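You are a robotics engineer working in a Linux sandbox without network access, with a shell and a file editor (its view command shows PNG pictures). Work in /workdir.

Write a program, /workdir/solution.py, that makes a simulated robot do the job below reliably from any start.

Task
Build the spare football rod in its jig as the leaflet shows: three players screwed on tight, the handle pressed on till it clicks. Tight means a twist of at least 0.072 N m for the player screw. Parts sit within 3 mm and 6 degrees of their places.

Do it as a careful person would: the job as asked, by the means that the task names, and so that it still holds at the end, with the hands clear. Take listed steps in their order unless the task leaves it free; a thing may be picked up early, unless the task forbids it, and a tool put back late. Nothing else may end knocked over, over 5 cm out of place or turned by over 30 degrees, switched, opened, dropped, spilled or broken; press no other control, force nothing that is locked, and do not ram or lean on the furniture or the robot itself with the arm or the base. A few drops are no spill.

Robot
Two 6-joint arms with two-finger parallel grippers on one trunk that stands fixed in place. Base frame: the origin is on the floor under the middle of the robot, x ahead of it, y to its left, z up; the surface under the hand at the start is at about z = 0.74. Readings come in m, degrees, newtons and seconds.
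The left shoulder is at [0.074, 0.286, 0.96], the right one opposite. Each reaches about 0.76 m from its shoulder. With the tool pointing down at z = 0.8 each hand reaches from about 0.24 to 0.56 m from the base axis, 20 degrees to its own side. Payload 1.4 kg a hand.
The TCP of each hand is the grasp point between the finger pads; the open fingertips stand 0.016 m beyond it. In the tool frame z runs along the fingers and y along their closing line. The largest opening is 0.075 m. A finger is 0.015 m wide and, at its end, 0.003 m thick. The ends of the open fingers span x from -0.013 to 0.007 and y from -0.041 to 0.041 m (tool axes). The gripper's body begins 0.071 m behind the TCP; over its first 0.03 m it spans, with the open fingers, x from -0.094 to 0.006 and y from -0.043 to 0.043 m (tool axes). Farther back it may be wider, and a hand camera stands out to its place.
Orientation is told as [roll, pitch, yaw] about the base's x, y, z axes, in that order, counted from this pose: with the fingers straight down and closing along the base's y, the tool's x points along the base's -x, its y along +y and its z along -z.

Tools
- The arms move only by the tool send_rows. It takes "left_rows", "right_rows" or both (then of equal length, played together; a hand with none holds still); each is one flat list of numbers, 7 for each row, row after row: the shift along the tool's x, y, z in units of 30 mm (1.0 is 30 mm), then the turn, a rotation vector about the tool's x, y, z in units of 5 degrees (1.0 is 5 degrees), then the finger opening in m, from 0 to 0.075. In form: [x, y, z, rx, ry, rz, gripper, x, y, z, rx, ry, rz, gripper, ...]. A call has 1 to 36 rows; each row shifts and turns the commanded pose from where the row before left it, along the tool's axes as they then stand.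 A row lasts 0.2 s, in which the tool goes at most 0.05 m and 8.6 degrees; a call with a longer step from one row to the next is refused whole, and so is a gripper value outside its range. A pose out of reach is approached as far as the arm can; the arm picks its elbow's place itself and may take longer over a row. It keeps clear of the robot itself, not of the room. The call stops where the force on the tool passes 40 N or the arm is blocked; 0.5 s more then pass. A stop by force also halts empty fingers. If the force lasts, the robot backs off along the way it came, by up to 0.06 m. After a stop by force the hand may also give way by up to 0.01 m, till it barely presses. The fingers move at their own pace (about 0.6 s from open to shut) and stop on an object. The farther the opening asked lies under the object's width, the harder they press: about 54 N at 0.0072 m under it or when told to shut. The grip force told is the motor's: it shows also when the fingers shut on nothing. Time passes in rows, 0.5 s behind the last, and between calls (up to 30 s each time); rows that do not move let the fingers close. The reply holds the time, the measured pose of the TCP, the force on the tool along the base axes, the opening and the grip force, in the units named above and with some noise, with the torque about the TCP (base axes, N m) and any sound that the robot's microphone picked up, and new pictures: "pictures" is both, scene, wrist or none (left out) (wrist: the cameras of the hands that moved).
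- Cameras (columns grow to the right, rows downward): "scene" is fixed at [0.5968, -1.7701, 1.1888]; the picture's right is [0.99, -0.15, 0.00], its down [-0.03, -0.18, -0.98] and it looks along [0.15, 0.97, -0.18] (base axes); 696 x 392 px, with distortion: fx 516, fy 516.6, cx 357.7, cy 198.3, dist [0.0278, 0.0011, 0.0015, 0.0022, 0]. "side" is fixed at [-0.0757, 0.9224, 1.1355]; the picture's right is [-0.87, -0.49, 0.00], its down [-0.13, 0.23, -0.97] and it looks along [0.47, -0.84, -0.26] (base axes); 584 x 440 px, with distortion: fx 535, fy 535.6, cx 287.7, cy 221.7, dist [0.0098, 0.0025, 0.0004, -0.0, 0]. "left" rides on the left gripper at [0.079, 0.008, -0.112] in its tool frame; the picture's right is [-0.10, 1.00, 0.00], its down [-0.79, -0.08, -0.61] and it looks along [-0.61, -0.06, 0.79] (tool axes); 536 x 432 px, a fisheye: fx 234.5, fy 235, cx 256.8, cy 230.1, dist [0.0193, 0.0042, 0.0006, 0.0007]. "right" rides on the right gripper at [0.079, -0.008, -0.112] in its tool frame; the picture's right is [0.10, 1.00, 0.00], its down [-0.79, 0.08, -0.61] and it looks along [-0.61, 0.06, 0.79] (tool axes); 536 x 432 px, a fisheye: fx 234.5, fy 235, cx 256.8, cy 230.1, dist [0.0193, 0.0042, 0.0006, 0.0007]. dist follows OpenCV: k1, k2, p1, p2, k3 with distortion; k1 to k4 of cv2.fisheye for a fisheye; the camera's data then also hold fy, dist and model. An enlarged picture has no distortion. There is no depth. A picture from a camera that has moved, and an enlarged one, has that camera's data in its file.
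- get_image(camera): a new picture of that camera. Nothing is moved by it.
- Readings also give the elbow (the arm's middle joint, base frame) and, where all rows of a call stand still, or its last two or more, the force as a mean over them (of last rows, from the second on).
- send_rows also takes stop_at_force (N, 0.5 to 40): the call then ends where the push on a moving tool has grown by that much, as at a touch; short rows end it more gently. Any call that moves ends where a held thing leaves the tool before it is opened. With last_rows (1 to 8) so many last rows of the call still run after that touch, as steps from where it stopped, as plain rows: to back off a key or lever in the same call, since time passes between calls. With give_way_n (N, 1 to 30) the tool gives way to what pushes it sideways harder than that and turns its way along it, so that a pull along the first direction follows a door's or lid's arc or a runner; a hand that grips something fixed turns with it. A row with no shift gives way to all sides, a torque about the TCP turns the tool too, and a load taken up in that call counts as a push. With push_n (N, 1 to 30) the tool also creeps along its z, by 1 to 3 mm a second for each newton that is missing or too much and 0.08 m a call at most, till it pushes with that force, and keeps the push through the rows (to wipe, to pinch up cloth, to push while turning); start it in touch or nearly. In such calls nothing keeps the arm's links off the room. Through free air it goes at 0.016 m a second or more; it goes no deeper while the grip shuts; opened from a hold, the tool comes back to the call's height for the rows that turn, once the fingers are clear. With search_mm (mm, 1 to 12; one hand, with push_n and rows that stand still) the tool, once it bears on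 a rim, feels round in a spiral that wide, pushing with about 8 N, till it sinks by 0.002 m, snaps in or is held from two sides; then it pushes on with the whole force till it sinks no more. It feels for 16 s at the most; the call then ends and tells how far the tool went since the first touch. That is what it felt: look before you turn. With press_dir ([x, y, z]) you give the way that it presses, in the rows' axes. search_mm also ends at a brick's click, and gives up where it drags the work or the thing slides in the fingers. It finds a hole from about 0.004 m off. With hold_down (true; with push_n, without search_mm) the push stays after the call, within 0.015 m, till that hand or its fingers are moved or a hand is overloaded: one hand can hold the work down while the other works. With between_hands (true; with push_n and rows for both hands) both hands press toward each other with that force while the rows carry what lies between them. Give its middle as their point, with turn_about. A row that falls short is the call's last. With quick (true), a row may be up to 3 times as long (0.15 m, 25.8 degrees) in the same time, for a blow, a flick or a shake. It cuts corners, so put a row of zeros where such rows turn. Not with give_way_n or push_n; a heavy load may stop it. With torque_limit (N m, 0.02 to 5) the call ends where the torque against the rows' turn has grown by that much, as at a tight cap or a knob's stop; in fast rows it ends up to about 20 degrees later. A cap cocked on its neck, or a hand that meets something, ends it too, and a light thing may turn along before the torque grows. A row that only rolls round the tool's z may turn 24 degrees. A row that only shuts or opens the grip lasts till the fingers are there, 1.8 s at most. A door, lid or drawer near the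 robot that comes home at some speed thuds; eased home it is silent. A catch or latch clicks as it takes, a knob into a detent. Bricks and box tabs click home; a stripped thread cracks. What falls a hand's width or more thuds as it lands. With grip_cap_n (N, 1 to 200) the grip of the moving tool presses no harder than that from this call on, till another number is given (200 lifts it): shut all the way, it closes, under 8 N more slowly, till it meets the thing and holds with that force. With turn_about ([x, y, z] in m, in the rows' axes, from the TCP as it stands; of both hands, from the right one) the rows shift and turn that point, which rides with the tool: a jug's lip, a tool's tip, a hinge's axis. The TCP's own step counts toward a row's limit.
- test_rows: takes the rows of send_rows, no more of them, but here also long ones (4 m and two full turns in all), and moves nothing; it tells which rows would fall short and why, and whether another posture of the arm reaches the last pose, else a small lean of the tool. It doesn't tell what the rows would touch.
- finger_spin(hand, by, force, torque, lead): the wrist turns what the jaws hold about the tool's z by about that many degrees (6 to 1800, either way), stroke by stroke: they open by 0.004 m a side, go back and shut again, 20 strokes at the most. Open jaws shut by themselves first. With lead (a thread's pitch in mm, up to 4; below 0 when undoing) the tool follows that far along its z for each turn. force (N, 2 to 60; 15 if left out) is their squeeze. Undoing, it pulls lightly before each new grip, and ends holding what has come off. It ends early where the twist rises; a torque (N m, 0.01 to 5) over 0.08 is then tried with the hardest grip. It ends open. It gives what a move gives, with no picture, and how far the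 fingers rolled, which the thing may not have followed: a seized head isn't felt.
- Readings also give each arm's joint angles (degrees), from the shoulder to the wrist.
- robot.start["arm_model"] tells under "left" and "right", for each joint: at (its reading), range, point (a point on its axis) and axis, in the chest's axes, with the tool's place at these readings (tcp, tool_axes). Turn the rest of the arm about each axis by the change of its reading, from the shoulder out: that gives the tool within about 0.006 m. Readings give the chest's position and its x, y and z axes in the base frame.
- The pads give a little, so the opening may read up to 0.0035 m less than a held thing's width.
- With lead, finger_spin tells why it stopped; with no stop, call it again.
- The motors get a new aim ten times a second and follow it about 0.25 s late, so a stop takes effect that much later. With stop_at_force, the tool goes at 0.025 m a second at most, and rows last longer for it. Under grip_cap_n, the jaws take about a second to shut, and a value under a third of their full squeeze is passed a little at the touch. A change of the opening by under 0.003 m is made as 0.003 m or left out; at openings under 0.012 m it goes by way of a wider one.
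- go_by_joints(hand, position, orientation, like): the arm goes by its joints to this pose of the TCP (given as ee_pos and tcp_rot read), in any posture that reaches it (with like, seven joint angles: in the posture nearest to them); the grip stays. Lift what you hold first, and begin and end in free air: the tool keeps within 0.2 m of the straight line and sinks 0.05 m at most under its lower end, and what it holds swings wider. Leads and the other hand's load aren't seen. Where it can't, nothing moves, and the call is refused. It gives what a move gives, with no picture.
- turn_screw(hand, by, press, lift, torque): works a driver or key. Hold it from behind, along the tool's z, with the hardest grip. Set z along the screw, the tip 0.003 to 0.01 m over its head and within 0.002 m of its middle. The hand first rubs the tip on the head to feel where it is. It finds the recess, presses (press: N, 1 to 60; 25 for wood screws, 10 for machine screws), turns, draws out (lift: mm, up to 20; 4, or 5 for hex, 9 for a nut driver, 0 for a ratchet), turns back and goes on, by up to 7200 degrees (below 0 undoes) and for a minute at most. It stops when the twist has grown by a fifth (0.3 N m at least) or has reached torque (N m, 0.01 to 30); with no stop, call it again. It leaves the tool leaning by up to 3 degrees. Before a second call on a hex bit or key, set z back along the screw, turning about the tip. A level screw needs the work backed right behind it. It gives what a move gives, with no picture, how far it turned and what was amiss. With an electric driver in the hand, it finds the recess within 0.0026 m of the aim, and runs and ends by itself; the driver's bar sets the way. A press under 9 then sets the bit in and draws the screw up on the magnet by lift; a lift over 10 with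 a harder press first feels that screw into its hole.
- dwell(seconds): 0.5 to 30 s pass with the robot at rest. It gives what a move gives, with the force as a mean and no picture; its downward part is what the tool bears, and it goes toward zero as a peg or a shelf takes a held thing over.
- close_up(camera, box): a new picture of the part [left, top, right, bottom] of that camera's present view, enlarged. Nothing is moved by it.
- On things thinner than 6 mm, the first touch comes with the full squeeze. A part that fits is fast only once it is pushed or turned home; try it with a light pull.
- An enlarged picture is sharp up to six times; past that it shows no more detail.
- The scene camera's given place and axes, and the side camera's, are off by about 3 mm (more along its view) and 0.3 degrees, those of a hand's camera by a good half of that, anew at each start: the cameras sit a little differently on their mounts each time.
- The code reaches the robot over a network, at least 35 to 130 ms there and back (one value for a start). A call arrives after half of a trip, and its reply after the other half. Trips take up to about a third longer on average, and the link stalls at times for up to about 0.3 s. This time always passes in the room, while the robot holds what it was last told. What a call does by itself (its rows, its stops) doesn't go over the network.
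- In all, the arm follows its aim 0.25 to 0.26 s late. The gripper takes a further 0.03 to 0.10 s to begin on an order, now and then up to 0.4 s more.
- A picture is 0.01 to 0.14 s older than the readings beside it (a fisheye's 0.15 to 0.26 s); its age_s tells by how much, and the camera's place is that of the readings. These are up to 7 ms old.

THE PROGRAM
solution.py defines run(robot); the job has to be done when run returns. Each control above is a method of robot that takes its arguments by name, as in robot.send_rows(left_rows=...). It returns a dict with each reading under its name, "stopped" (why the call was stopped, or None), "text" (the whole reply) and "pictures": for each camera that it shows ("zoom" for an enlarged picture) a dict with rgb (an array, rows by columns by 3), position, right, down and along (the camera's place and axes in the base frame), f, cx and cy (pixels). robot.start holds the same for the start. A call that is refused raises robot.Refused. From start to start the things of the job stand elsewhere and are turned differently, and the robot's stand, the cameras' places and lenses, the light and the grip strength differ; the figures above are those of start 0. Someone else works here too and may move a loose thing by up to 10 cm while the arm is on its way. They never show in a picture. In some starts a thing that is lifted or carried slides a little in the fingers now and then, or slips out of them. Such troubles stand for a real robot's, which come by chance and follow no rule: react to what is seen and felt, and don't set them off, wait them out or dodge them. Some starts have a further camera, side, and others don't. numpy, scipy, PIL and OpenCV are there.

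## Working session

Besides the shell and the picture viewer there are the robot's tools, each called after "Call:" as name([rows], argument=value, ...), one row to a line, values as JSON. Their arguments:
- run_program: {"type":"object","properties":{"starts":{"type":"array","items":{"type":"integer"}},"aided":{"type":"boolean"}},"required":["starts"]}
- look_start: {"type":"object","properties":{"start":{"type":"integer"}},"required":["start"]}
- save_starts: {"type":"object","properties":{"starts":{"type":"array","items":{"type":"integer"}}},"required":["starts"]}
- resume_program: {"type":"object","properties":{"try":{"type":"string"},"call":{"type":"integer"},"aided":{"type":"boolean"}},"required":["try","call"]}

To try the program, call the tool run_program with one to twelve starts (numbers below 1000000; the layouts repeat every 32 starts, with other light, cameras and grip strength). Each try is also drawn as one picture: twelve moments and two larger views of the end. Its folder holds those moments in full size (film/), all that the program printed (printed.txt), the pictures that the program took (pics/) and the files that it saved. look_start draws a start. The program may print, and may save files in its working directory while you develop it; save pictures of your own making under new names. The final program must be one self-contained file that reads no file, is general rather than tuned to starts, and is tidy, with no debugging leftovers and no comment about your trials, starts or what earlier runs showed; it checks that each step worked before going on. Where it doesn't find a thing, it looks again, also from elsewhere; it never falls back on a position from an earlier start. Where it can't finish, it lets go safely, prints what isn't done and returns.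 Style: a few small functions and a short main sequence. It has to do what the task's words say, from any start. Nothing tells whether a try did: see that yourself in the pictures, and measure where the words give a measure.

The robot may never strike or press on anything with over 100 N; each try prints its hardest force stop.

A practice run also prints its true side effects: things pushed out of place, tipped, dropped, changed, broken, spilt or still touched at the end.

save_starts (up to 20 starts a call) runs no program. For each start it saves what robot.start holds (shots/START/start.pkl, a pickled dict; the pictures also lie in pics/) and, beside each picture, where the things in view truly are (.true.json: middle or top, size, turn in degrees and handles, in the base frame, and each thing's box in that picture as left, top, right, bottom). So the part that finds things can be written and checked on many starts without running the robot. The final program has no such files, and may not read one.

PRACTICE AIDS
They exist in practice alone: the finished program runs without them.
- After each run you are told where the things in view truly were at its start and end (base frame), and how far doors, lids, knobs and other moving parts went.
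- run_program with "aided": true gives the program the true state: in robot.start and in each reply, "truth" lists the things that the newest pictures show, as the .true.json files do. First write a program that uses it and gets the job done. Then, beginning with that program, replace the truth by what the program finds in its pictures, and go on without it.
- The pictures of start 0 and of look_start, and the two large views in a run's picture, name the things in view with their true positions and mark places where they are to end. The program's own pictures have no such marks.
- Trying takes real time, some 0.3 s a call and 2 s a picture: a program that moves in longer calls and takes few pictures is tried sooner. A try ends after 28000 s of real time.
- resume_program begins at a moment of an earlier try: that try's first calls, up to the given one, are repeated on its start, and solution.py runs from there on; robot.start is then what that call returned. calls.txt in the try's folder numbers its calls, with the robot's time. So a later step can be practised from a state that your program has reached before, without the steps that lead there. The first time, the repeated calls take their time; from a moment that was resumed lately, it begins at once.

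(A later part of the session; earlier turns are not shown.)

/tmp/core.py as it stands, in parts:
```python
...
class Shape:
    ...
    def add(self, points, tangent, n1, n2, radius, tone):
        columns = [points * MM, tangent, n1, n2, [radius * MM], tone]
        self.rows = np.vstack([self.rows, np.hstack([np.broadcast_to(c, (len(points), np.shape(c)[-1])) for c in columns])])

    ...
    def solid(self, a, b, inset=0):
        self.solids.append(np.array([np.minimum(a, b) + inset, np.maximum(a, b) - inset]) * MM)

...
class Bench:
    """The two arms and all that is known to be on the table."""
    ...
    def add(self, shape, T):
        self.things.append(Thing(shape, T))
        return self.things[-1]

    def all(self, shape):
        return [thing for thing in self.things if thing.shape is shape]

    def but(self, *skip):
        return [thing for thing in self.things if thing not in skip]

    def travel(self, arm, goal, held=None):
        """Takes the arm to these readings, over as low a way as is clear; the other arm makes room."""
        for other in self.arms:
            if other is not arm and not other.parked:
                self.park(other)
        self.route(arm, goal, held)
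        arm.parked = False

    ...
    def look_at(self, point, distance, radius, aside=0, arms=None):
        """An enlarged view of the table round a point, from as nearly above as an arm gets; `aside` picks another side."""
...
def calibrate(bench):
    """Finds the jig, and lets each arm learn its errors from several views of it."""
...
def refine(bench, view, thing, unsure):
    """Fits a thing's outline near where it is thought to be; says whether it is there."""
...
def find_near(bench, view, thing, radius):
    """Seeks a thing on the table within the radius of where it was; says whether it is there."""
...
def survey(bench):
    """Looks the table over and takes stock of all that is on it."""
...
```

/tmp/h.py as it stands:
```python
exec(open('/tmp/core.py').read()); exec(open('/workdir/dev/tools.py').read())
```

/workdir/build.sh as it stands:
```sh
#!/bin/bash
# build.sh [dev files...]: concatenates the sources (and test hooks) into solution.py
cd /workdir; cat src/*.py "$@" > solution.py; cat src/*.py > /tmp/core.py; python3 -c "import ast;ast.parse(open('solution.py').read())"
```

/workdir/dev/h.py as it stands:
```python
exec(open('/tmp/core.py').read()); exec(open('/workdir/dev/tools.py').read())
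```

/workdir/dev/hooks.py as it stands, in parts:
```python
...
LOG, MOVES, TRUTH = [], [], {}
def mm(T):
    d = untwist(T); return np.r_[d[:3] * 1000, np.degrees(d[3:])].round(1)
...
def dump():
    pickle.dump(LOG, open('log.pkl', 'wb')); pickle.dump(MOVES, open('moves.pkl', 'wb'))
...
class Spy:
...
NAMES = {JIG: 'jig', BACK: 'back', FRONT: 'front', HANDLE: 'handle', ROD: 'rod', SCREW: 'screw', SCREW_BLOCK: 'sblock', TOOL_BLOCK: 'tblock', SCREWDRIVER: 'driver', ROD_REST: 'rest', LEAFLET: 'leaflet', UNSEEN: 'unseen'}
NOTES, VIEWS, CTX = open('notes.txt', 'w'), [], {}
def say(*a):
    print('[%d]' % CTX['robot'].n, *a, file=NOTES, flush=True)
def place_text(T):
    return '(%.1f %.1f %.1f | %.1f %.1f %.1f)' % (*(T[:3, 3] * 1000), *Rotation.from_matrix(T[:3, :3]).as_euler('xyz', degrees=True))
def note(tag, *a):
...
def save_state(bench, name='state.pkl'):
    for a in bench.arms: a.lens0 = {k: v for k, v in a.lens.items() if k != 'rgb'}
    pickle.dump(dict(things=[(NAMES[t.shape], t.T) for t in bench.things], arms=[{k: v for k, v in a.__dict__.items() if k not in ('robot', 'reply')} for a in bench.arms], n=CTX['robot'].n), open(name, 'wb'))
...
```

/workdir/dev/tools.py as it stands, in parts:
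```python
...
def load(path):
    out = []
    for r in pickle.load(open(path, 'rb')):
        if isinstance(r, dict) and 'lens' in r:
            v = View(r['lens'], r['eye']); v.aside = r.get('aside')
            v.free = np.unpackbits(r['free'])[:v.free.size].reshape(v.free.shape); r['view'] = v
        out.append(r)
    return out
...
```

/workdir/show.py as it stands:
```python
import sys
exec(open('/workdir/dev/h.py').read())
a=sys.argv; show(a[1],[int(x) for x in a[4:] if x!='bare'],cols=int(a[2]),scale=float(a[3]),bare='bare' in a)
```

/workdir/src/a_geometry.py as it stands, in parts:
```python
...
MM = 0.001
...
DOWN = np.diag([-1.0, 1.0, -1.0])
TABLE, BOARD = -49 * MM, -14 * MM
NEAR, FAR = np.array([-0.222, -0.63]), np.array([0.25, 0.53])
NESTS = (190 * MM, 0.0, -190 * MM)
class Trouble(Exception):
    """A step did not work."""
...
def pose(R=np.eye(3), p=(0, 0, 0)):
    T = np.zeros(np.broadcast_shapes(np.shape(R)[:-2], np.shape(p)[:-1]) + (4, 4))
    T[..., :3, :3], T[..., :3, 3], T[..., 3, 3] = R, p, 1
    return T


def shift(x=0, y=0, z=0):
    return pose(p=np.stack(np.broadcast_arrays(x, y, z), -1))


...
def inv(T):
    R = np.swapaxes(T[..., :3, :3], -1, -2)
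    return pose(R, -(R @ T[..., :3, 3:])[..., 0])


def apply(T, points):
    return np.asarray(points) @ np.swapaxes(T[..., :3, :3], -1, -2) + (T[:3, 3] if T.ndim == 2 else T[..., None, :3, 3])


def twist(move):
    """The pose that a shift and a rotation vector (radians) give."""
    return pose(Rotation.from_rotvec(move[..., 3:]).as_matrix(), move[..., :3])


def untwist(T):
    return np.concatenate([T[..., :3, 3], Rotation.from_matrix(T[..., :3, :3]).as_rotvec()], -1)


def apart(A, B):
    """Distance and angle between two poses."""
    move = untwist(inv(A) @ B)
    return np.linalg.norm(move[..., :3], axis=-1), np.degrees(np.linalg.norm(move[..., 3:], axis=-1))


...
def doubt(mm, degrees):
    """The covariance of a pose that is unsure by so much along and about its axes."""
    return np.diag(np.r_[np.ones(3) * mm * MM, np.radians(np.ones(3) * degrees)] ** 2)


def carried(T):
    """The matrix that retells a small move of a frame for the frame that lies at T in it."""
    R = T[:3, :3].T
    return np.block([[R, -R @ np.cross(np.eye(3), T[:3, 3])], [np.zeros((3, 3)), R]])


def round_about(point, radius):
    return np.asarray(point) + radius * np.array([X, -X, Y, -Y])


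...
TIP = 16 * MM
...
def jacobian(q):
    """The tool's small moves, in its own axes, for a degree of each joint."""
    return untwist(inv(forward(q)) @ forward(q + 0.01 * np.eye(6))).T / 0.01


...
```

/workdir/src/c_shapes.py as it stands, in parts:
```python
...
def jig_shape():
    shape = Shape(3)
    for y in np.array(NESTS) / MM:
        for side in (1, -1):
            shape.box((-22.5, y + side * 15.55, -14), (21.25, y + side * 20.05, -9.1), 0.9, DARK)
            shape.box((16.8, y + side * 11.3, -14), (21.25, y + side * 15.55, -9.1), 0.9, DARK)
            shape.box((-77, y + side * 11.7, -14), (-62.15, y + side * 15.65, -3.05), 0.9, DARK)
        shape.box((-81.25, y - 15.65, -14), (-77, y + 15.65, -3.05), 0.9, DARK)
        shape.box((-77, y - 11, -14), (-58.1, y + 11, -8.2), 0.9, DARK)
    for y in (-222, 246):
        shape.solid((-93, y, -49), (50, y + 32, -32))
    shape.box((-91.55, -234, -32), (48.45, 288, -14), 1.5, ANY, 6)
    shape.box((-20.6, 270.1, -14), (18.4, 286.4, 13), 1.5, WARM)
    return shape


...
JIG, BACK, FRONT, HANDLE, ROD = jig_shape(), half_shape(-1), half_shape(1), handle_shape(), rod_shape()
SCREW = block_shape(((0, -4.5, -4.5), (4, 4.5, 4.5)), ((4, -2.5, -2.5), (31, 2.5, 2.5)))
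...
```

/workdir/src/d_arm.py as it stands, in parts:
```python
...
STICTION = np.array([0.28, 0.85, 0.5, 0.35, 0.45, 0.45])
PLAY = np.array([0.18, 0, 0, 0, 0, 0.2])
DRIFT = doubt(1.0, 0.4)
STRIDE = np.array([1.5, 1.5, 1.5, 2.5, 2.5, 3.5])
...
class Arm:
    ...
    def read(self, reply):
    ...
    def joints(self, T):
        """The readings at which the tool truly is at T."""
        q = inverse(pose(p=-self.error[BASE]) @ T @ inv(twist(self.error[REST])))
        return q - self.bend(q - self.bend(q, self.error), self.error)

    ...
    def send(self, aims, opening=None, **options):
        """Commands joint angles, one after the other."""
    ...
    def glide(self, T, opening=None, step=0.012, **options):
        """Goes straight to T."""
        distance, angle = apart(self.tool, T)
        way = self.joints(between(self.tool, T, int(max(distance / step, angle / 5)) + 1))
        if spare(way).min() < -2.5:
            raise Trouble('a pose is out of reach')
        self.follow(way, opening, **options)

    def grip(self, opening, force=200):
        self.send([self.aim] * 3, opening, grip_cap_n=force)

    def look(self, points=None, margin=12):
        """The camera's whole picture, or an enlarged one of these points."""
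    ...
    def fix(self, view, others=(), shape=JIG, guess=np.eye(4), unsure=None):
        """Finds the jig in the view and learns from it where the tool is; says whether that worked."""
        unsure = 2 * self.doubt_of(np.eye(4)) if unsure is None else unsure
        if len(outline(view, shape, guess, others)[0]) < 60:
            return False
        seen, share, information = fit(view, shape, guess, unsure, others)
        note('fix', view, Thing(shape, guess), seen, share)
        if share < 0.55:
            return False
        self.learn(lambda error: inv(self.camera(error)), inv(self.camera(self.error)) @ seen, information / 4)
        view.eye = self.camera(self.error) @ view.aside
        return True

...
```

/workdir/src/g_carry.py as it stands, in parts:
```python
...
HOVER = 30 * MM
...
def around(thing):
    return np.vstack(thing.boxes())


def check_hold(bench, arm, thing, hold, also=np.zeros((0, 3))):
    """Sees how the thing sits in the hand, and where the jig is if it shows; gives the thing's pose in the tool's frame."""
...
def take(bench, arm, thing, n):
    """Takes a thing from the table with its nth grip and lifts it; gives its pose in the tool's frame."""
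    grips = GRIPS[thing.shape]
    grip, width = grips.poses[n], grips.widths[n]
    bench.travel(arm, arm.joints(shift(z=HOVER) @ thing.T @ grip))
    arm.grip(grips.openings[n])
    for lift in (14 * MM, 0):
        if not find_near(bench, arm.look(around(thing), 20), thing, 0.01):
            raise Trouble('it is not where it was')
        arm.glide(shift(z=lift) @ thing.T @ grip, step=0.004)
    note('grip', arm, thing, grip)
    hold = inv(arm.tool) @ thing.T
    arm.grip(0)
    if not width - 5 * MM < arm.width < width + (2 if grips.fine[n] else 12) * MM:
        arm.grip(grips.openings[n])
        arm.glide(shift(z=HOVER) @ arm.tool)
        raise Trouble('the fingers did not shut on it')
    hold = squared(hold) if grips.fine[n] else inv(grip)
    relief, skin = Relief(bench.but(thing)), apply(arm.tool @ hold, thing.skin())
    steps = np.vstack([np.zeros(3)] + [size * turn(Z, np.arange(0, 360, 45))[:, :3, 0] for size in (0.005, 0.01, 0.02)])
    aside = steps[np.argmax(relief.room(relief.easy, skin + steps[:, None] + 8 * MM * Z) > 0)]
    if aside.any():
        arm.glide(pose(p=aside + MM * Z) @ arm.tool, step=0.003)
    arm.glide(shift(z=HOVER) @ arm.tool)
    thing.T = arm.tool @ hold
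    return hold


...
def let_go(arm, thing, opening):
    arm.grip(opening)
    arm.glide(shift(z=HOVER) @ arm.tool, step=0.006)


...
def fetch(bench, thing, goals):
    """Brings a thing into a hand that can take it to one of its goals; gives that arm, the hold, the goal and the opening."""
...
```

```bash
cd /workdir; python3 - <<'E'
import json,glob
f=glob.glob('shots/10/**/*left*.true.json',recursive=True)+glob.glob('shots/10/**/*scene*.true.json',recursive=True)
seen=set()
for p in f:
    d=json.load(open(p))
    for t in (d if isinstance(d,list) else d.get('things',d)):
        k=t['name']
        if k in seen: continue
        seen.add(k); print({a:b for a,b in t.items() if a!='box'})
E
ls runs; ls runs/015_start10 | head -20; tail -40 runs/015_start10/notes.txt
```

```text
{'name': 'drilled steel rod', 'centre': [0.674, 0.071, 0.762], 'size': [0.016, 0.016, 0.6], 'yaw': 91.0, 'tilt': 90, 'foot_top_z': [0.754, 0.77]}
{'name': 'player back half', 'centre': [0.467, 0.413, 0.749], 'size': [0.03, 0.112, 0.018], 'yaw': -75.0, 'tilt': 0, 'foot_top_z': [0.74, 0.758]}
{'name': 'player front half', 'centre': [0.383, -0.037, 0.747], 'size': [0.03, 0.112, 0.014], 'yaw': -143.0, 'tilt': 0, 'foot_top_z': [0.74, 0.754]}
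{'name': 'player screw', 'centre': [0.617, -0.13, 0.743], 'size': [0.009, 0.009, 0.031], 'yaw': -178.0, 'tilt': 85, 'foot_top_z': [0.736, 0.75]}
{'name': 'rod handle', 'centre': [0.601, -0.274, 0.756], 'size': [0.031, 0.031, 0.1], 'yaw': -93.0, 'tilt': 90, 'foot_top_z': [0.74, 0.771]}
{'name': 'screw block', 'centre': [0.485, -0.24, 0.75], 'size': [0.1, 0.04, 0.02], 'yaw': -90.0, 'tilt': 0, 'foot_top_z': [0.74, 0.76]}
{'name': 'electric cross screwdriver', 'centre': [0.6, -0.391, 0.899], 'size': [0.042, 0.042, 0.134], 'yaw': 0.0, 'tilt': 0, 'foot_top_z': [0.832, 0.966]}
{'name': 'way bar (green end pushed in: it drives in; red: o', 'centre': [0.6, -0.396, 0.848], 'moves': 'slides', 'axis': [0.0, -1.0, -0.01], 'now': 0.005, 'shut_open': [-0.005, 0.005]}
{'name': 'electric cross screwdriver shaft', 'centre': [0.6, -0.39, 0.795], 'moves': 'turns', 'axis': [0.0, -0.01, 1.0], 'pivot': [0.6, -0.39, 0.746], 'now': -0.0, 'shut_open': [0.0, 360.0]}
{'name': 'tool block', 'centre': [0.6, -0.39, 0.775], 'size': [0.105, 0.07, 0.07], 'yaw': 0.0, 'tilt': 0, 'foot_top_z': [0.74, 0.81]}
001_start0
003_start0
004_start1
005_start1
005_start2
006_start0
007_start0
008_start1
009_start1
010_start1
011_start1
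012_start1
013_start1
013_start10
014_start10
014_start11
014_start3
014_start5
014_start7
014_start9
015_start10
016_start10
017_start10
calls.txt
film
film.png
log.pkl
moves.pkl
notes.txt
pics
printed.txt
solution.py
state.pkl
[122] v28 fix jig 0.89 (0.1 -1.1 1.4 | -0.7 0.7 0.2) moved [ 0.1 -1.1  1.4 -0.7  0.7  0.2]
[122] at [ 0.5 -0.1 32.4  0.8 -0.6  0.5]
[124] v29 refine back 0.78 (-1.2 -1.3 11.7 | 0.5 -0.0 -0.2) moved [ 0.1 -0.1 -0.4  0.2 -0.1 -0. ]
[124] v29 fix jig 0.89 (-0.5 -0.5 -0.1 | -0.2 0.3 -0.0) moved [-0.5 -0.5 -0.1 -0.2  0.3 -0. ]
[124] at [-0.8 -0.9 11.9  0.6 -0.2 -0.3]
[126] v30 refine back 0.84 (-3.2 0.3 2.8 | 0.2 0.4 -0.2) moved [ 0.3  0.2 -0.1  0.  -0.1  0. ]
[126] at [-3.2  0.3  2.8  0.2  0.4 -0.2]
[128] v31 refine back 0.79 (-2.1 0.8 6.7 | -0.1 0.5 -0.0) moved [-0.6 -0.1  0.6 -0.   0.1 -0. ]
[128] at [-2.1  0.8  6.7 -0.1  0.5 -0. ]
[130] v32 refine back 0.87 (-1.2 0.8 2.0 | 0.0 0.2 -0.1) moved [ 0.4 -0.  -0.4  0.  -0.1 -0. ]
[130] at [-1.2  0.8  2.   0.   0.2 -0.1]
[134] v33 refine back 0.85 (-1.1 0.1 -0.1 | 0.2 2.9 -1.0) moved [ 0.1 -0.6 -2.1  0.2  2.7 -0.9]
[134] v33 fix jig 0.92 (0.6 0.6 2.0 | -0.1 0.2 -0.3) moved [ 0.6  0.6  2.  -0.1  0.2 -0.3]
[134] END [-1.8 -0.4 -1.7  0.2  3.  -0.7]
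[137] v34 fix jig 0.93 (-2.2 -1.6 0.0 | -0.4 0.3 0.3) moved [-2.2 -1.6  0.  -0.4  0.3  0.3]
[137] v34 near back 0.86 (-129.5 -18.5 -35.0 | 0.0 0.0 -64.0) moved [0.2 2.7 0.  0.  0.  0. ]
[137] v34 refine back 0.86 (-128.8 -17.9 -32.3 | -0.4 -0.5 -61.2) moved [-0.2  0.9  2.7 -0.4 -0.5  2.8]
[137] PLAN left back (-128.8 -17.9 -32.3 | -0.4 -0.5 -61.2) grip (-26.3 0.0 7.1 | 0.0 -40.0 0.0) 0.046 to (0.0 -190.0 0.0 | 0.0 0.0 0.0) True
[141] v35 near back 0.69 (-128.3 -27.9 -35.0 | 0.0 0.0 -64.0) moved [ 9.  -4.4 -2.8  0.4  0.5 -2.8]
[141] v35 refine back 0.87 (-130.8 -21.1 -31.3 | -0.5 -0.3 -61.7) moved [-7.3  0.8  3.7 -0.5 -0.3  2.3]
[143] v36 near back 0.72 (-125.8 -31.1 -35.0 | 0.0 0.0 -64.0) moved [11.2 -0.3 -3.8  0.5  0.3 -2.3]
[143] v36 refine back 0.76 (-130.2 -20.7 -31.3 | -0.5 -0.2 -61.6) moved [-11.2   0.6   3.7  -0.5  -0.3   2.4]
[144] grip off [ 4.1 -2.3 -0.4  0.3  0.6 -0.3] q [-26.  29. 132. -18. -21.  28.]
[150] v37 refine back 0.86 (-3.1 -189.2 23.3 | 0.5 0.6 0.5) moved [-0.2  0.3 -0.1  0.3 -0.   0.5]
[150] v37 fix jig 0.87 (-2.1 0.7 1.0 | -0.3 0.7 0.1) moved [-2.1  0.7  1.  -0.3  0.7  0.1]
[150] at [-1.9  0.1 21.3  0.8  0.1  0.4]
[152] v38 refine back 0.86 (-0.6 -189.3 11.0 | 0.1 0.2 -0.1) moved [ 0.4  0.1 -0.1 -0.1 -0.1 -0. ]
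[152] v38 fix jig 0.89 (-0.5 -0.3 0.8 | -0.2 0.1 0.2) moved [-0.5 -0.3  0.8 -0.2  0.1  0.2]
[152] at [-0.7  1.1  9.9  0.2  0.2 -0.2]
[154] v39 refine back 0.86 (-0.1 -188.7 8.7 | 0.1 0.0 0.2) moved [ 0.  -0.3  0.1 -0.1 -0.1 -0.1]
[154] v39 fix jig 0.88 (-0.0 0.5 -0.6 | 0.1 0.0 -0.1) moved [-0.   0.5 -0.6  0.1  0.  -0.1]
[154] at [ 0.   0.8  9.4 -0.  -0.   0.3]
[156] v40 refine back 0.84 (1.1 -191.7 9.2 | -0.3 -0.0 -0.3) moved [-0.3 -0.4 -0.4 -0.1  0.2 -0.1]
[156] v40 fix jig 0.86 (-0.3 -0.3 -0.7 | -0.1 0.1 0.1) moved [-0.3 -0.3 -0.7 -0.1  0.1  0.1]
[156] at [ 1.  -1.4  9.4 -0.3 -0.1 -0.4]
[158] v41 refine back 0.92 (0.2 -189.6 0.5 | -0.2 -0.5 0.2) moved [-0.8  0.5  0.8  0.2 -0.2  0. ]
[158] at [ 0.2  0.4  0.5 -0.2 -0.5  0.2]
[162] v42 refine back 0.83 (1.8 -189.3 0.7 | 0.1 -0.3 -0.2) moved [ 1.6  0.3  0.2  0.3  0.1 -0.3]
[162] v42 fix jig 0.90 (0.0 0.4 2.6 | 0.1 -0.0 -0.1) moved [ 0.   0.4  2.6  0.1 -0.  -0.1]
[162] END [ 2.   0.3 -1.2  0.  -0.3 -0.1]
```

```bash
cd /workdir; python3 show.py 015_start10 2 1 40 42 33 28; ls start0/pics pics | head -40
```

```text
pics:

start0/pics:
000_left.json
000_left.png
000_right.json
000_right.png
000_scene.json
000_scene.png
000_side.json
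000_side.png
```

View /tmp/a.png

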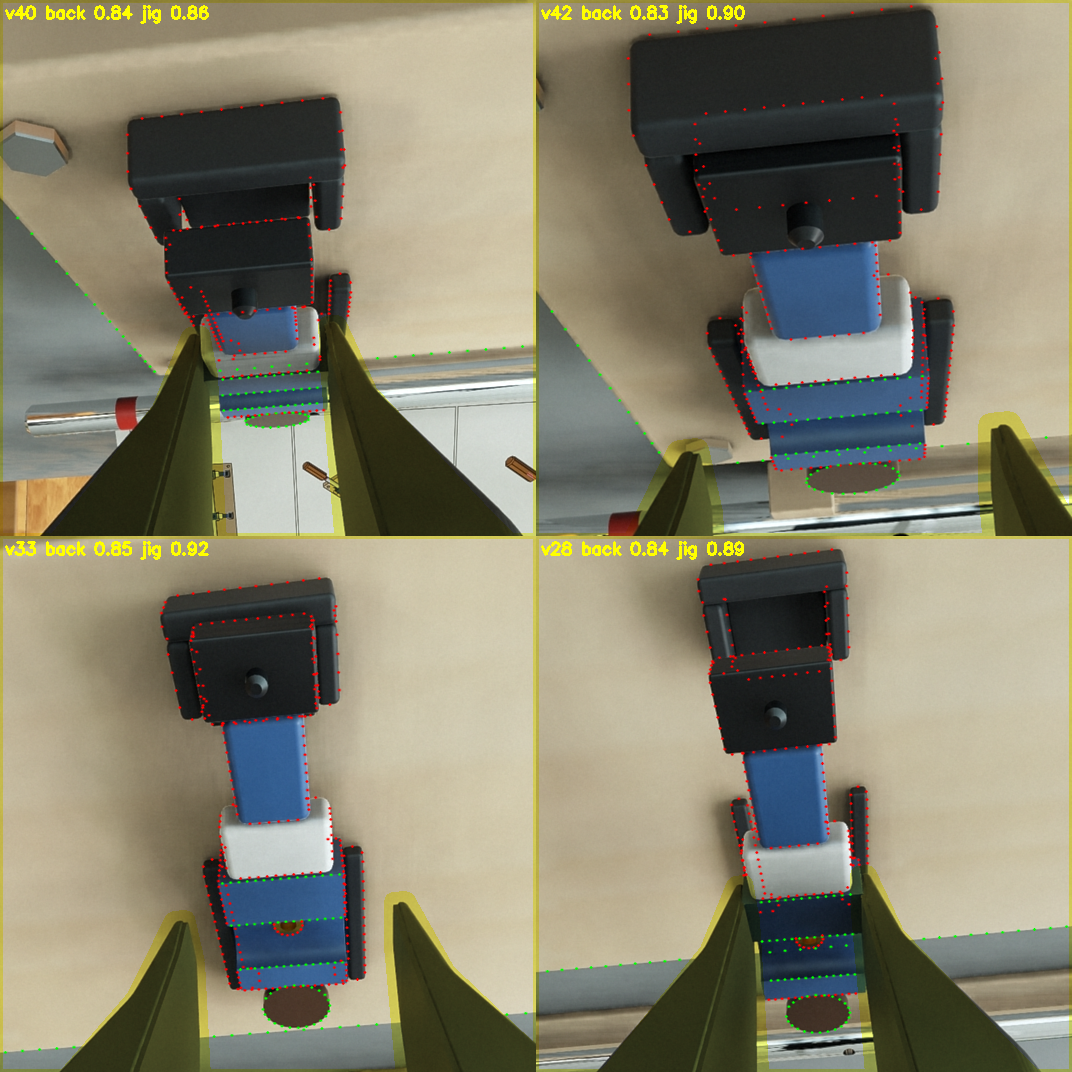

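```bash
cd /workdir; grep -E "h20 n4|h20 n10|up|h10 n3 side " runs/017_start10/notes.txt
```

```text
[101] 5 h10 n3 side     tip [-1.4  0.9 -1.1] [0.78 0.35 1.37] q [-0.  -0.1  0.4 -0.1  0.3  0.1] [0.05 0.19 0.47 0.35 0.07 0.12]
[118] 5 h10 n3 side j0  tip [-2.   2.8 -3.3] [0.82 0.88 1.23] q [ 0.2  0.   0.7 -0.4  0.2  0.3] [0.11 0.16 0.26 0.23 0.06 0.11]
[160] 5 h20 n4          tip [-1.   1.2 -0.4] [0.37 0.41 0.38] q [ 0.  -0.1  0.3 -0.   0.2  0.2] [0.06 0.1  0.19 0.16 0.09 0.14]
[178] 5 h20 n10         tip [-1.4  0.6 -1.2] [0.33 0.4  1.25] q [-0.  -0.1  0.4 -0.1  0.2  0.2] [0.04 0.18 0.32 0.29 0.04 0.06]
[223] up [ 0.   -0.04 -0.15  0.19  0.    0.  ]
[251] 50 h10 n3 side     tip [-1.   0.8 -1.9] [0.61 0.5  0.36] q [-0.1  0.2  0.   0.2  0.2  0.2] [0.08 0.1  0.17 0.15 0.13 0.12]
[268] 50 h10 n3 side j0  tip [ 0.   2.7 -1.6] [0.41 0.53 0.43] q [ 0.2  0.1 -0.   0.2  0.2  0.2] [0.07 0.08 0.22 0.36 0.11 0.07]
[318] 50 h20 n4          tip [-1.5  1.7 -2.1] [0.53 0.39 0.58] q [-0.   0.1  0.   0.4  0.3  0.1] [0.06 0.1  0.24 0.27 0.09 0.07]
[336] 50 h20 n10         tip [-1.5  0.9 -1.6] [0.48 0.58 0.43] q [-0.1  0.   0.2  0.1  0.1  0.2] [0.05 0.09 0.15 0.13 0.09 0.11]
[381] up [ 0.   -0.12 -0.08  0.2   0.    0.  ]
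```

```bash
cd /workdir; python3 - <<'E'
import re
def sub(path, old, new):
    s=open(path).read(); assert s.count(old)==1,(path,old,s.count(old)); open(path,'w').write(s.replace(old,new))
sub('src/a_geometry.py','TABLE, BOARD = -49 * MM','TABLE, BOARD = -44 * MM')
sub('src/c_shapes.py','shape.solid((-93, y, -49)','shape.solid((-93, y, -44)')
sub('src/d_arm.py','[0]) < 60:','[0]) < 35:')
sub('src/d_arm.py','''    def grip(self, opening, force=200):''','''    def peck(self, goal, hold, back=20 * MM * Z):
        """Backs off and comes afresh, always in the same manner, so that the frame at `hold` on the tool misses the goal
        by much the same each time; gives that miss. The first joint is too coarse for small steps: the wrist stands in."""
        q, top = (self.joints(pose(p=step) @ goal @ inv(hold)) for step in (0 * back, back))
        lead = np.where(np.abs(q - top) > 0.3, 0.8 * np.sign(q - top) * STICTION, -0.17 * SHAKE)
        gap = self.q[0] + self.slack[0] - q[0]
        if abs(gap) < 0.35 and lead[0] == 0:
            follow = carried(hold) @ jacobian(q) * np.array([[1], [1], [1], [0.02], [0.02], [0.05]])
            step = np.r_[self.aim[0] - q[0], -gap * np.linalg.lstsq(follow[:, 1:], follow[:, 0], rcond=None)[0]]
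        else:
            step = np.eye(6)[0] * -np.sign(gap) * (lead[0] == 0) * (0.8 * STICTION + PLAY)
        way = [top - lead + SHAKE] * 2 + [top - lead] * 2 + list(np.linspace(top, q, 5)[1:] + lead)
        self.send(way + step)
        return untwist(inv(goal) @ self.tool @ hold)

    def land(self, T, tolerance):
        """Brings the fingertips to where they are with the tool at T, within the tolerance if a few tries do it."""
        tip, miss = shift(z=TIP), np.zeros(6)
        for gain in (0.8, 0.5, 0.4, 0.3, 0.3, 0.3):
            miss += gain * (self.peck(T @ tip @ twist(-miss), tip) - miss)
            if apart(T @ tip, self.tool @ tip)[0] < tolerance:
                break

    def grip(self, opening, force=200):''')
sub('src/d_arm.py','DRIFT = doubt','SHAKE = np.array([0, 0, 0, 0, 1.5, 1.5])\nDRIFT = doubt')
sub('src/g_carry.py','''    for lift in (14 * MM, 0):
        if not find_near(bench, arm.look(around(thing), 20), thing, 0.01):
            raise Trouble('it is not where it was')
        arm.glide(shift(z=lift) @ thing.T @ grip, step=0.004)
''','''    for lift in (14 * MM, 0):
        view = arm.look(around(thing), 20)
        if not (refine(bench, view, thing, doubt(3, (1, 1, 3))) or find_near(bench, view, thing, 0.015)):
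            raise Trouble('it is not where it was')
        arm.land(shift(z=lift) @ thing.T @ grip, (3 if lift else 1.5) * MM)
''')
E
cat > src/h_build.py <<'E'


# ---------------------------------------------------------------- building

FLAT = np.array([1, 1, 0, 0, 0, 1])


def seat(bench, arm, thing, hold, goal, rim):
    """Sets a held thing down on its goal again and again till it sinks past the rim that guards it."""
    near, miss = round_about(goal[:3, 3] - (0.02, 0, 0.014), 0.06), np.zeros(6)
    bench.travel(arm, arm.joints(shift(z=HOVER) @ goal @ inv(hold)), thing)
    hold = check_hold(bench, arm, thing, hold, near)
    for n in range(16):
        aim = goal @ twist(-miss * FLAT) @ shift(z=rim + 4 * MM if n == 0 else -2 * MM)
        miss += max(0.8 / (1 + n / 2), 0.3) * (arm.peck(aim, hold, (rim + 17 * MM) * Z) - miss)
        note('peck', n, mm(inv(goal) @ arm.tool @ hold), 'miss', (miss * 1000)[:3].round(1))
        hold = check_hold(bench, arm, thing, hold, near)
        note('seen', mm(inv(goal) @ thing.T))
        if apply(inv(goal) @ thing.T, [(-0.07, 0, 0), (0.015, 0, 0)])[:, 2].max() < rim / 2 and n:
            return
    raise Trouble('it did not go in')
E
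cat > dev/e12.py <<'E'

def orbit(bench, y, tag):
    for aside, dist in ((0, .17), (50, .17), (-50, .17), (90, .19), (-90, .19), (20, .3)):
        try:
            arm, v = bench.look_at(np.array([-.02, y, -.01]), dist, .075, aside)
            arm.fix(v, bench.but(bench.things[0])); say('ORBIT', tag, y, len(LOG) - 1)
        except Trouble as e: say(e)

def run(robot):
    robot = CTX['robot'] = Spy(robot)
    bench = Bench(robot)
    try:
        calibrate(bench)
        for s, T in survey(bench)[:3]: bench.add(SCREW, T)
        for t in bench.things: say(NAMES[t.shape], place_text(t.T))
        orbit(bench, 0, 'empty')
        for thing, y in zip(sorted(bench.all(BACK), key=lambda t: -t.T[1, 3]), NESTS):
            arm, hold, goal, opening = fetch(bench, thing, shift(y=y)[None])
            seat(bench, arm, thing, hold, goal, 5 * MM)
            let_go(arm, thing, opening)
            v = arm.look(around(thing)); refine(bench, v, thing, doubt(2, 2)); h = inv(arm.tool) @ thing.T; arm.fix(v, [thing]); thing.T = arm.tool @ h
            say('END', mm(inv(goal) @ thing.T)); print('END', mm(inv(goal) @ thing.T))
            thing.T = goal
        for y in NESTS: orbit(bench, y, 'full')
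        save_state(bench)
    finally:
        dump()
E
./build.sh dev/hooks.py dev/e12.py
```

```text
(no output)
```

Call:
run_program(starts=[10], aided=true)

```text
start 10: the program ran to its end; ended at 382 s after 239 calls; force stops 0; side effects: none; picture: runs/018_start10/film.png
truly, at the start (base frame, m): drilled steel rod middle [0.674, 0.071, 0.762], turned 91.0 degrees; player back half middle [0.467, 0.413, 0.749], turned -75.0 degrees; player front half middle [0.383, -0.037, 0.747], turned -143.0 degrees; player back half middle [0.417, 0.281, 0.749], turned 17.0 degrees; player front half middle [0.405, -0.215, 0.747], turned -6.0 degrees; player back half middle [0.406, 0.089, 0.749], turned -151.0 degrees; player front half middle [0.468, -0.379, 0.747], turned 116.0 degrees; player screw middle [0.617, -0.13, 0.743], turned -178.0 degrees; player screw middle [0.488, -0.316, 0.743], turned -121.0 degrees; player screw middle [0.35, -0.177, 0.743], turned 140.0 degrees; rod handle middle [0.601, -0.274, 0.756], turned -93.0 degrees; screw block middle [0.485, -0.24, 0.75], turned -90.0 degrees; electric cross screwdriver middle [0.6, -0.391, 0.899], turned 0.0 degrees; way bar (green end pushed in: it drives in; red: o middle [0.6, -0.396, 0.848], slid to 0.005 (shut -0.005, open 0.005); electric cross screwdriver shaft middle [0.6, -0.39, 0.795], turned to -0.0 degrees (shut 0.0, open 360.0); tool block middle [0.6, -0.39, 0.775], turned 0.0 degrees
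truly, at the end (base frame, m): drilled steel rod middle [0.674, 0.071, 0.762], turned 91.0 degrees; player back half middle [0.525, 0.28, 0.779], turned -90.0 degrees; player front half middle [0.383, -0.037, 0.747], turned -143.0 degrees; player back half middle [0.525, 0.09, 0.779], turned -90.0 degrees; player front half middle [0.405, -0.215, 0.747], turned -6.0 degrees; player back half middle [0.525, -0.1, 0.779], turned -90.0 degrees; player front half middle [0.468, -0.379, 0.747], turned 116.0 degrees; player screw middle [0.617, -0.13, 0.743], turned -178.0 degrees; player screw middle [0.488, -0.316, 0.743], turned -121.0 degrees; player screw middle [0.35, -0.177, 0.743], turned 140.0 degrees; rod handle middle [0.601, -0.274, 0.756], turned -93.0 degrees; screw block middle [0.485, -0.24, 0.75], turned -90.0 degrees; electric cross screwdriver middle [0.6, -0.391, 0.899], turned 0.0 degrees; way bar (green end pushed in: it drives in; red: o middle [0.6, -0.396, 0.848], slid to 0.005 (shut -0.005, open 0.005); rod rest middle [0.674, 0.071, 0.751], turned -89.0 degrees; electric cross screwdriver shaft middle [0.6, -0.39, 0.795], turned to -0.0 degrees (shut 0.0, open 360.0)
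truly, parts that move: way bar (green end pushed in: it drives in; red: o slides from -5 (shut) to 5 (open) mm: 5 at the start, 5 to 5 on the way, 5 at the end; electric cross screwdriver shaft turns from 0 (shut) to 360 (open) degrees: -0 at the start, -0 to -0 on the way, -0 at the end
END [ 1.  -0.3 -2.5  0.5 -0.3 -0. ]
END [ 1.5 -0.2 -2.4  0.1 -0.4  0. ]
END [ 1.2  0.2 -1.1 -0.1 -0.4  0.1]
```

```bash
cd /workdir; grep -E "peck|seen|grip off|ORBIT|PLAN|END" runs/018_start10/notes.txt
```

```text
[81] ORBIT empty 0 18
[84] ORBIT empty 0 19
[87] ORBIT empty 0 20
[90] ORBIT empty 0 21
[93] ORBIT empty 0 22
[96] ORBIT empty 0 23
[99] PLAN left back (-59.0 325.9 -33.2 | 0.2 0.4 15.3) grip (-17.4 0.0 7.5 | 0.0 -5.0 0.0) 0.046 to (0.0 190.0 0.0 | 0.0 0.0 0.0) True
[108] grip off [ 0.2 -0.6  0.9  0.3 -0.1  0.1] q [15. 49. 86. 37.  2. -0.]
[115] peck 0 [-0.6 -0.3  8.9 -0.   0.3  0.3] miss [-0.5 -0.2 -0.1]
[116] seen [-1.4 -0.  10.2 -0.5  0.4 -0.1]
[117] peck 1 [ 0.3  0.3  2.2 -0.3 -0.  -0.1] miss [-0.3 -0.1  2.2]
[118] seen [ 1.1  0.4  1.9  0.  -0.5  0.1]
[122] END [ 1.  -0.3 -2.5  0.5 -0.3 -0. ]
[125] PLAN left back (-132.9 210.2 -32.6 | 0.1 0.1 106.7) grip (-18.8 0.0 7.8 | 0.0 -10.0 0.0) 0.046 to (0.0 0.0 0.0 | 0.0 0.0 0.0) True
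[132] grip off [-0.3  0.9  0.5 -0.5  0.4 -0.1] q [  -1.   33.  115.   33.   11. -108.]
[139] peck 0 [-1.8 -1.1  8.3  0.8 -0.4  0.1] miss [-1.4 -0.9 -0.5]
[140] seen [-2.4 -0.2  8.5  0.8 -0.2  0.1]
[142] peck 1 [ 2.   2.4  2.8 -0.  -0.1  0.1] miss [-0.3  0.4  2.3]
[143] seen [ 2.8  2.4  3.4 -0.  -0.1  0.1]
[145] peck 2 [ 1.   0.2 -0.4  0.2  0.  -0.2] miss [0.1 0.4 2. ]
[146] seen [ 1.1 -0.2 -0.3  0.  -0.  -0.1]
[150] END [ 1.5 -0.2 -2.4  0.1 -0.4  0. ]
[153] PLAN left back (-129.2 -17.8 -30.8 | 0.0 -1.4 -61.3) grip (-26.3 0.0 7.1 | 0.0 -40.0 0.0) 0.046 to (0.0 -190.0 0.0 | 0.0 0.0 0.0) True
[162] grip off [-0.5  0.6  0.6  0.1 -0.4 -0.2] q [-26.  30. 131. -19. -21.  27.]
[169] peck 0 [-2.3  1.1  4.5  1.1 -0.1 -0.2] miss [-1.9  0.9 -3.6]
[170] seen [-2.5  0.9  5.   1.  -0.4 -0.1]
[172] peck 1 [ 1.3 -1.4  3.   0.4  0.1 -0.1] miss [-1.2  0.2  1. ]
[173] seen [ 1.8 -0.3  3.3  0.3  0.  -0.1]
[175] peck 2 [2.2 1.2 3.  0.  0.1 0.1] miss [-0.3  0.7  2.6]
[176] seen [ 2.4  1.1  3.6  0.1 -0.2  0.2]
[178] peck 3 [ 0.5  0.1  1.3 -0.4  0.3 -0. ] miss [-0.1  0.7  2.8]
[179] seen [ 1.   0.4  1.3 -0.3 -0.1  0.1]
[183] END [ 1.2  0.2 -1.1 -0.1 -0.4  0.1]
[186] ORBIT full 0.19 48
[189] ORBIT full 0.19 49
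[192] ORBIT full 0.19 50
[195] ORBIT full 0.19 51
[198] ORBIT full 0.19 52
[201] ORBIT full 0.19 53
[204] ORBIT full 0.0 54
[207] ORBIT full 0.0 55
[210] ORBIT full 0.0 56
[213] ORBIT full 0.0 57
[216] ORBIT full 0.0 58
[219] ORBIT full 0.0 59
[224] ORBIT full -0.19 60
[227] ORBIT full -0.19 61
[230] ORBIT full -0.19 62
[233] ORBIT full -0.19 63
[236] ORBIT full -0.19 64
[239] ORBIT full -0.19 65
```

```bash
cd /workdir; python3 show.py 018_start10 3 0.85 18 19 21 54 55 57 bare
```

```text
(no output)
```

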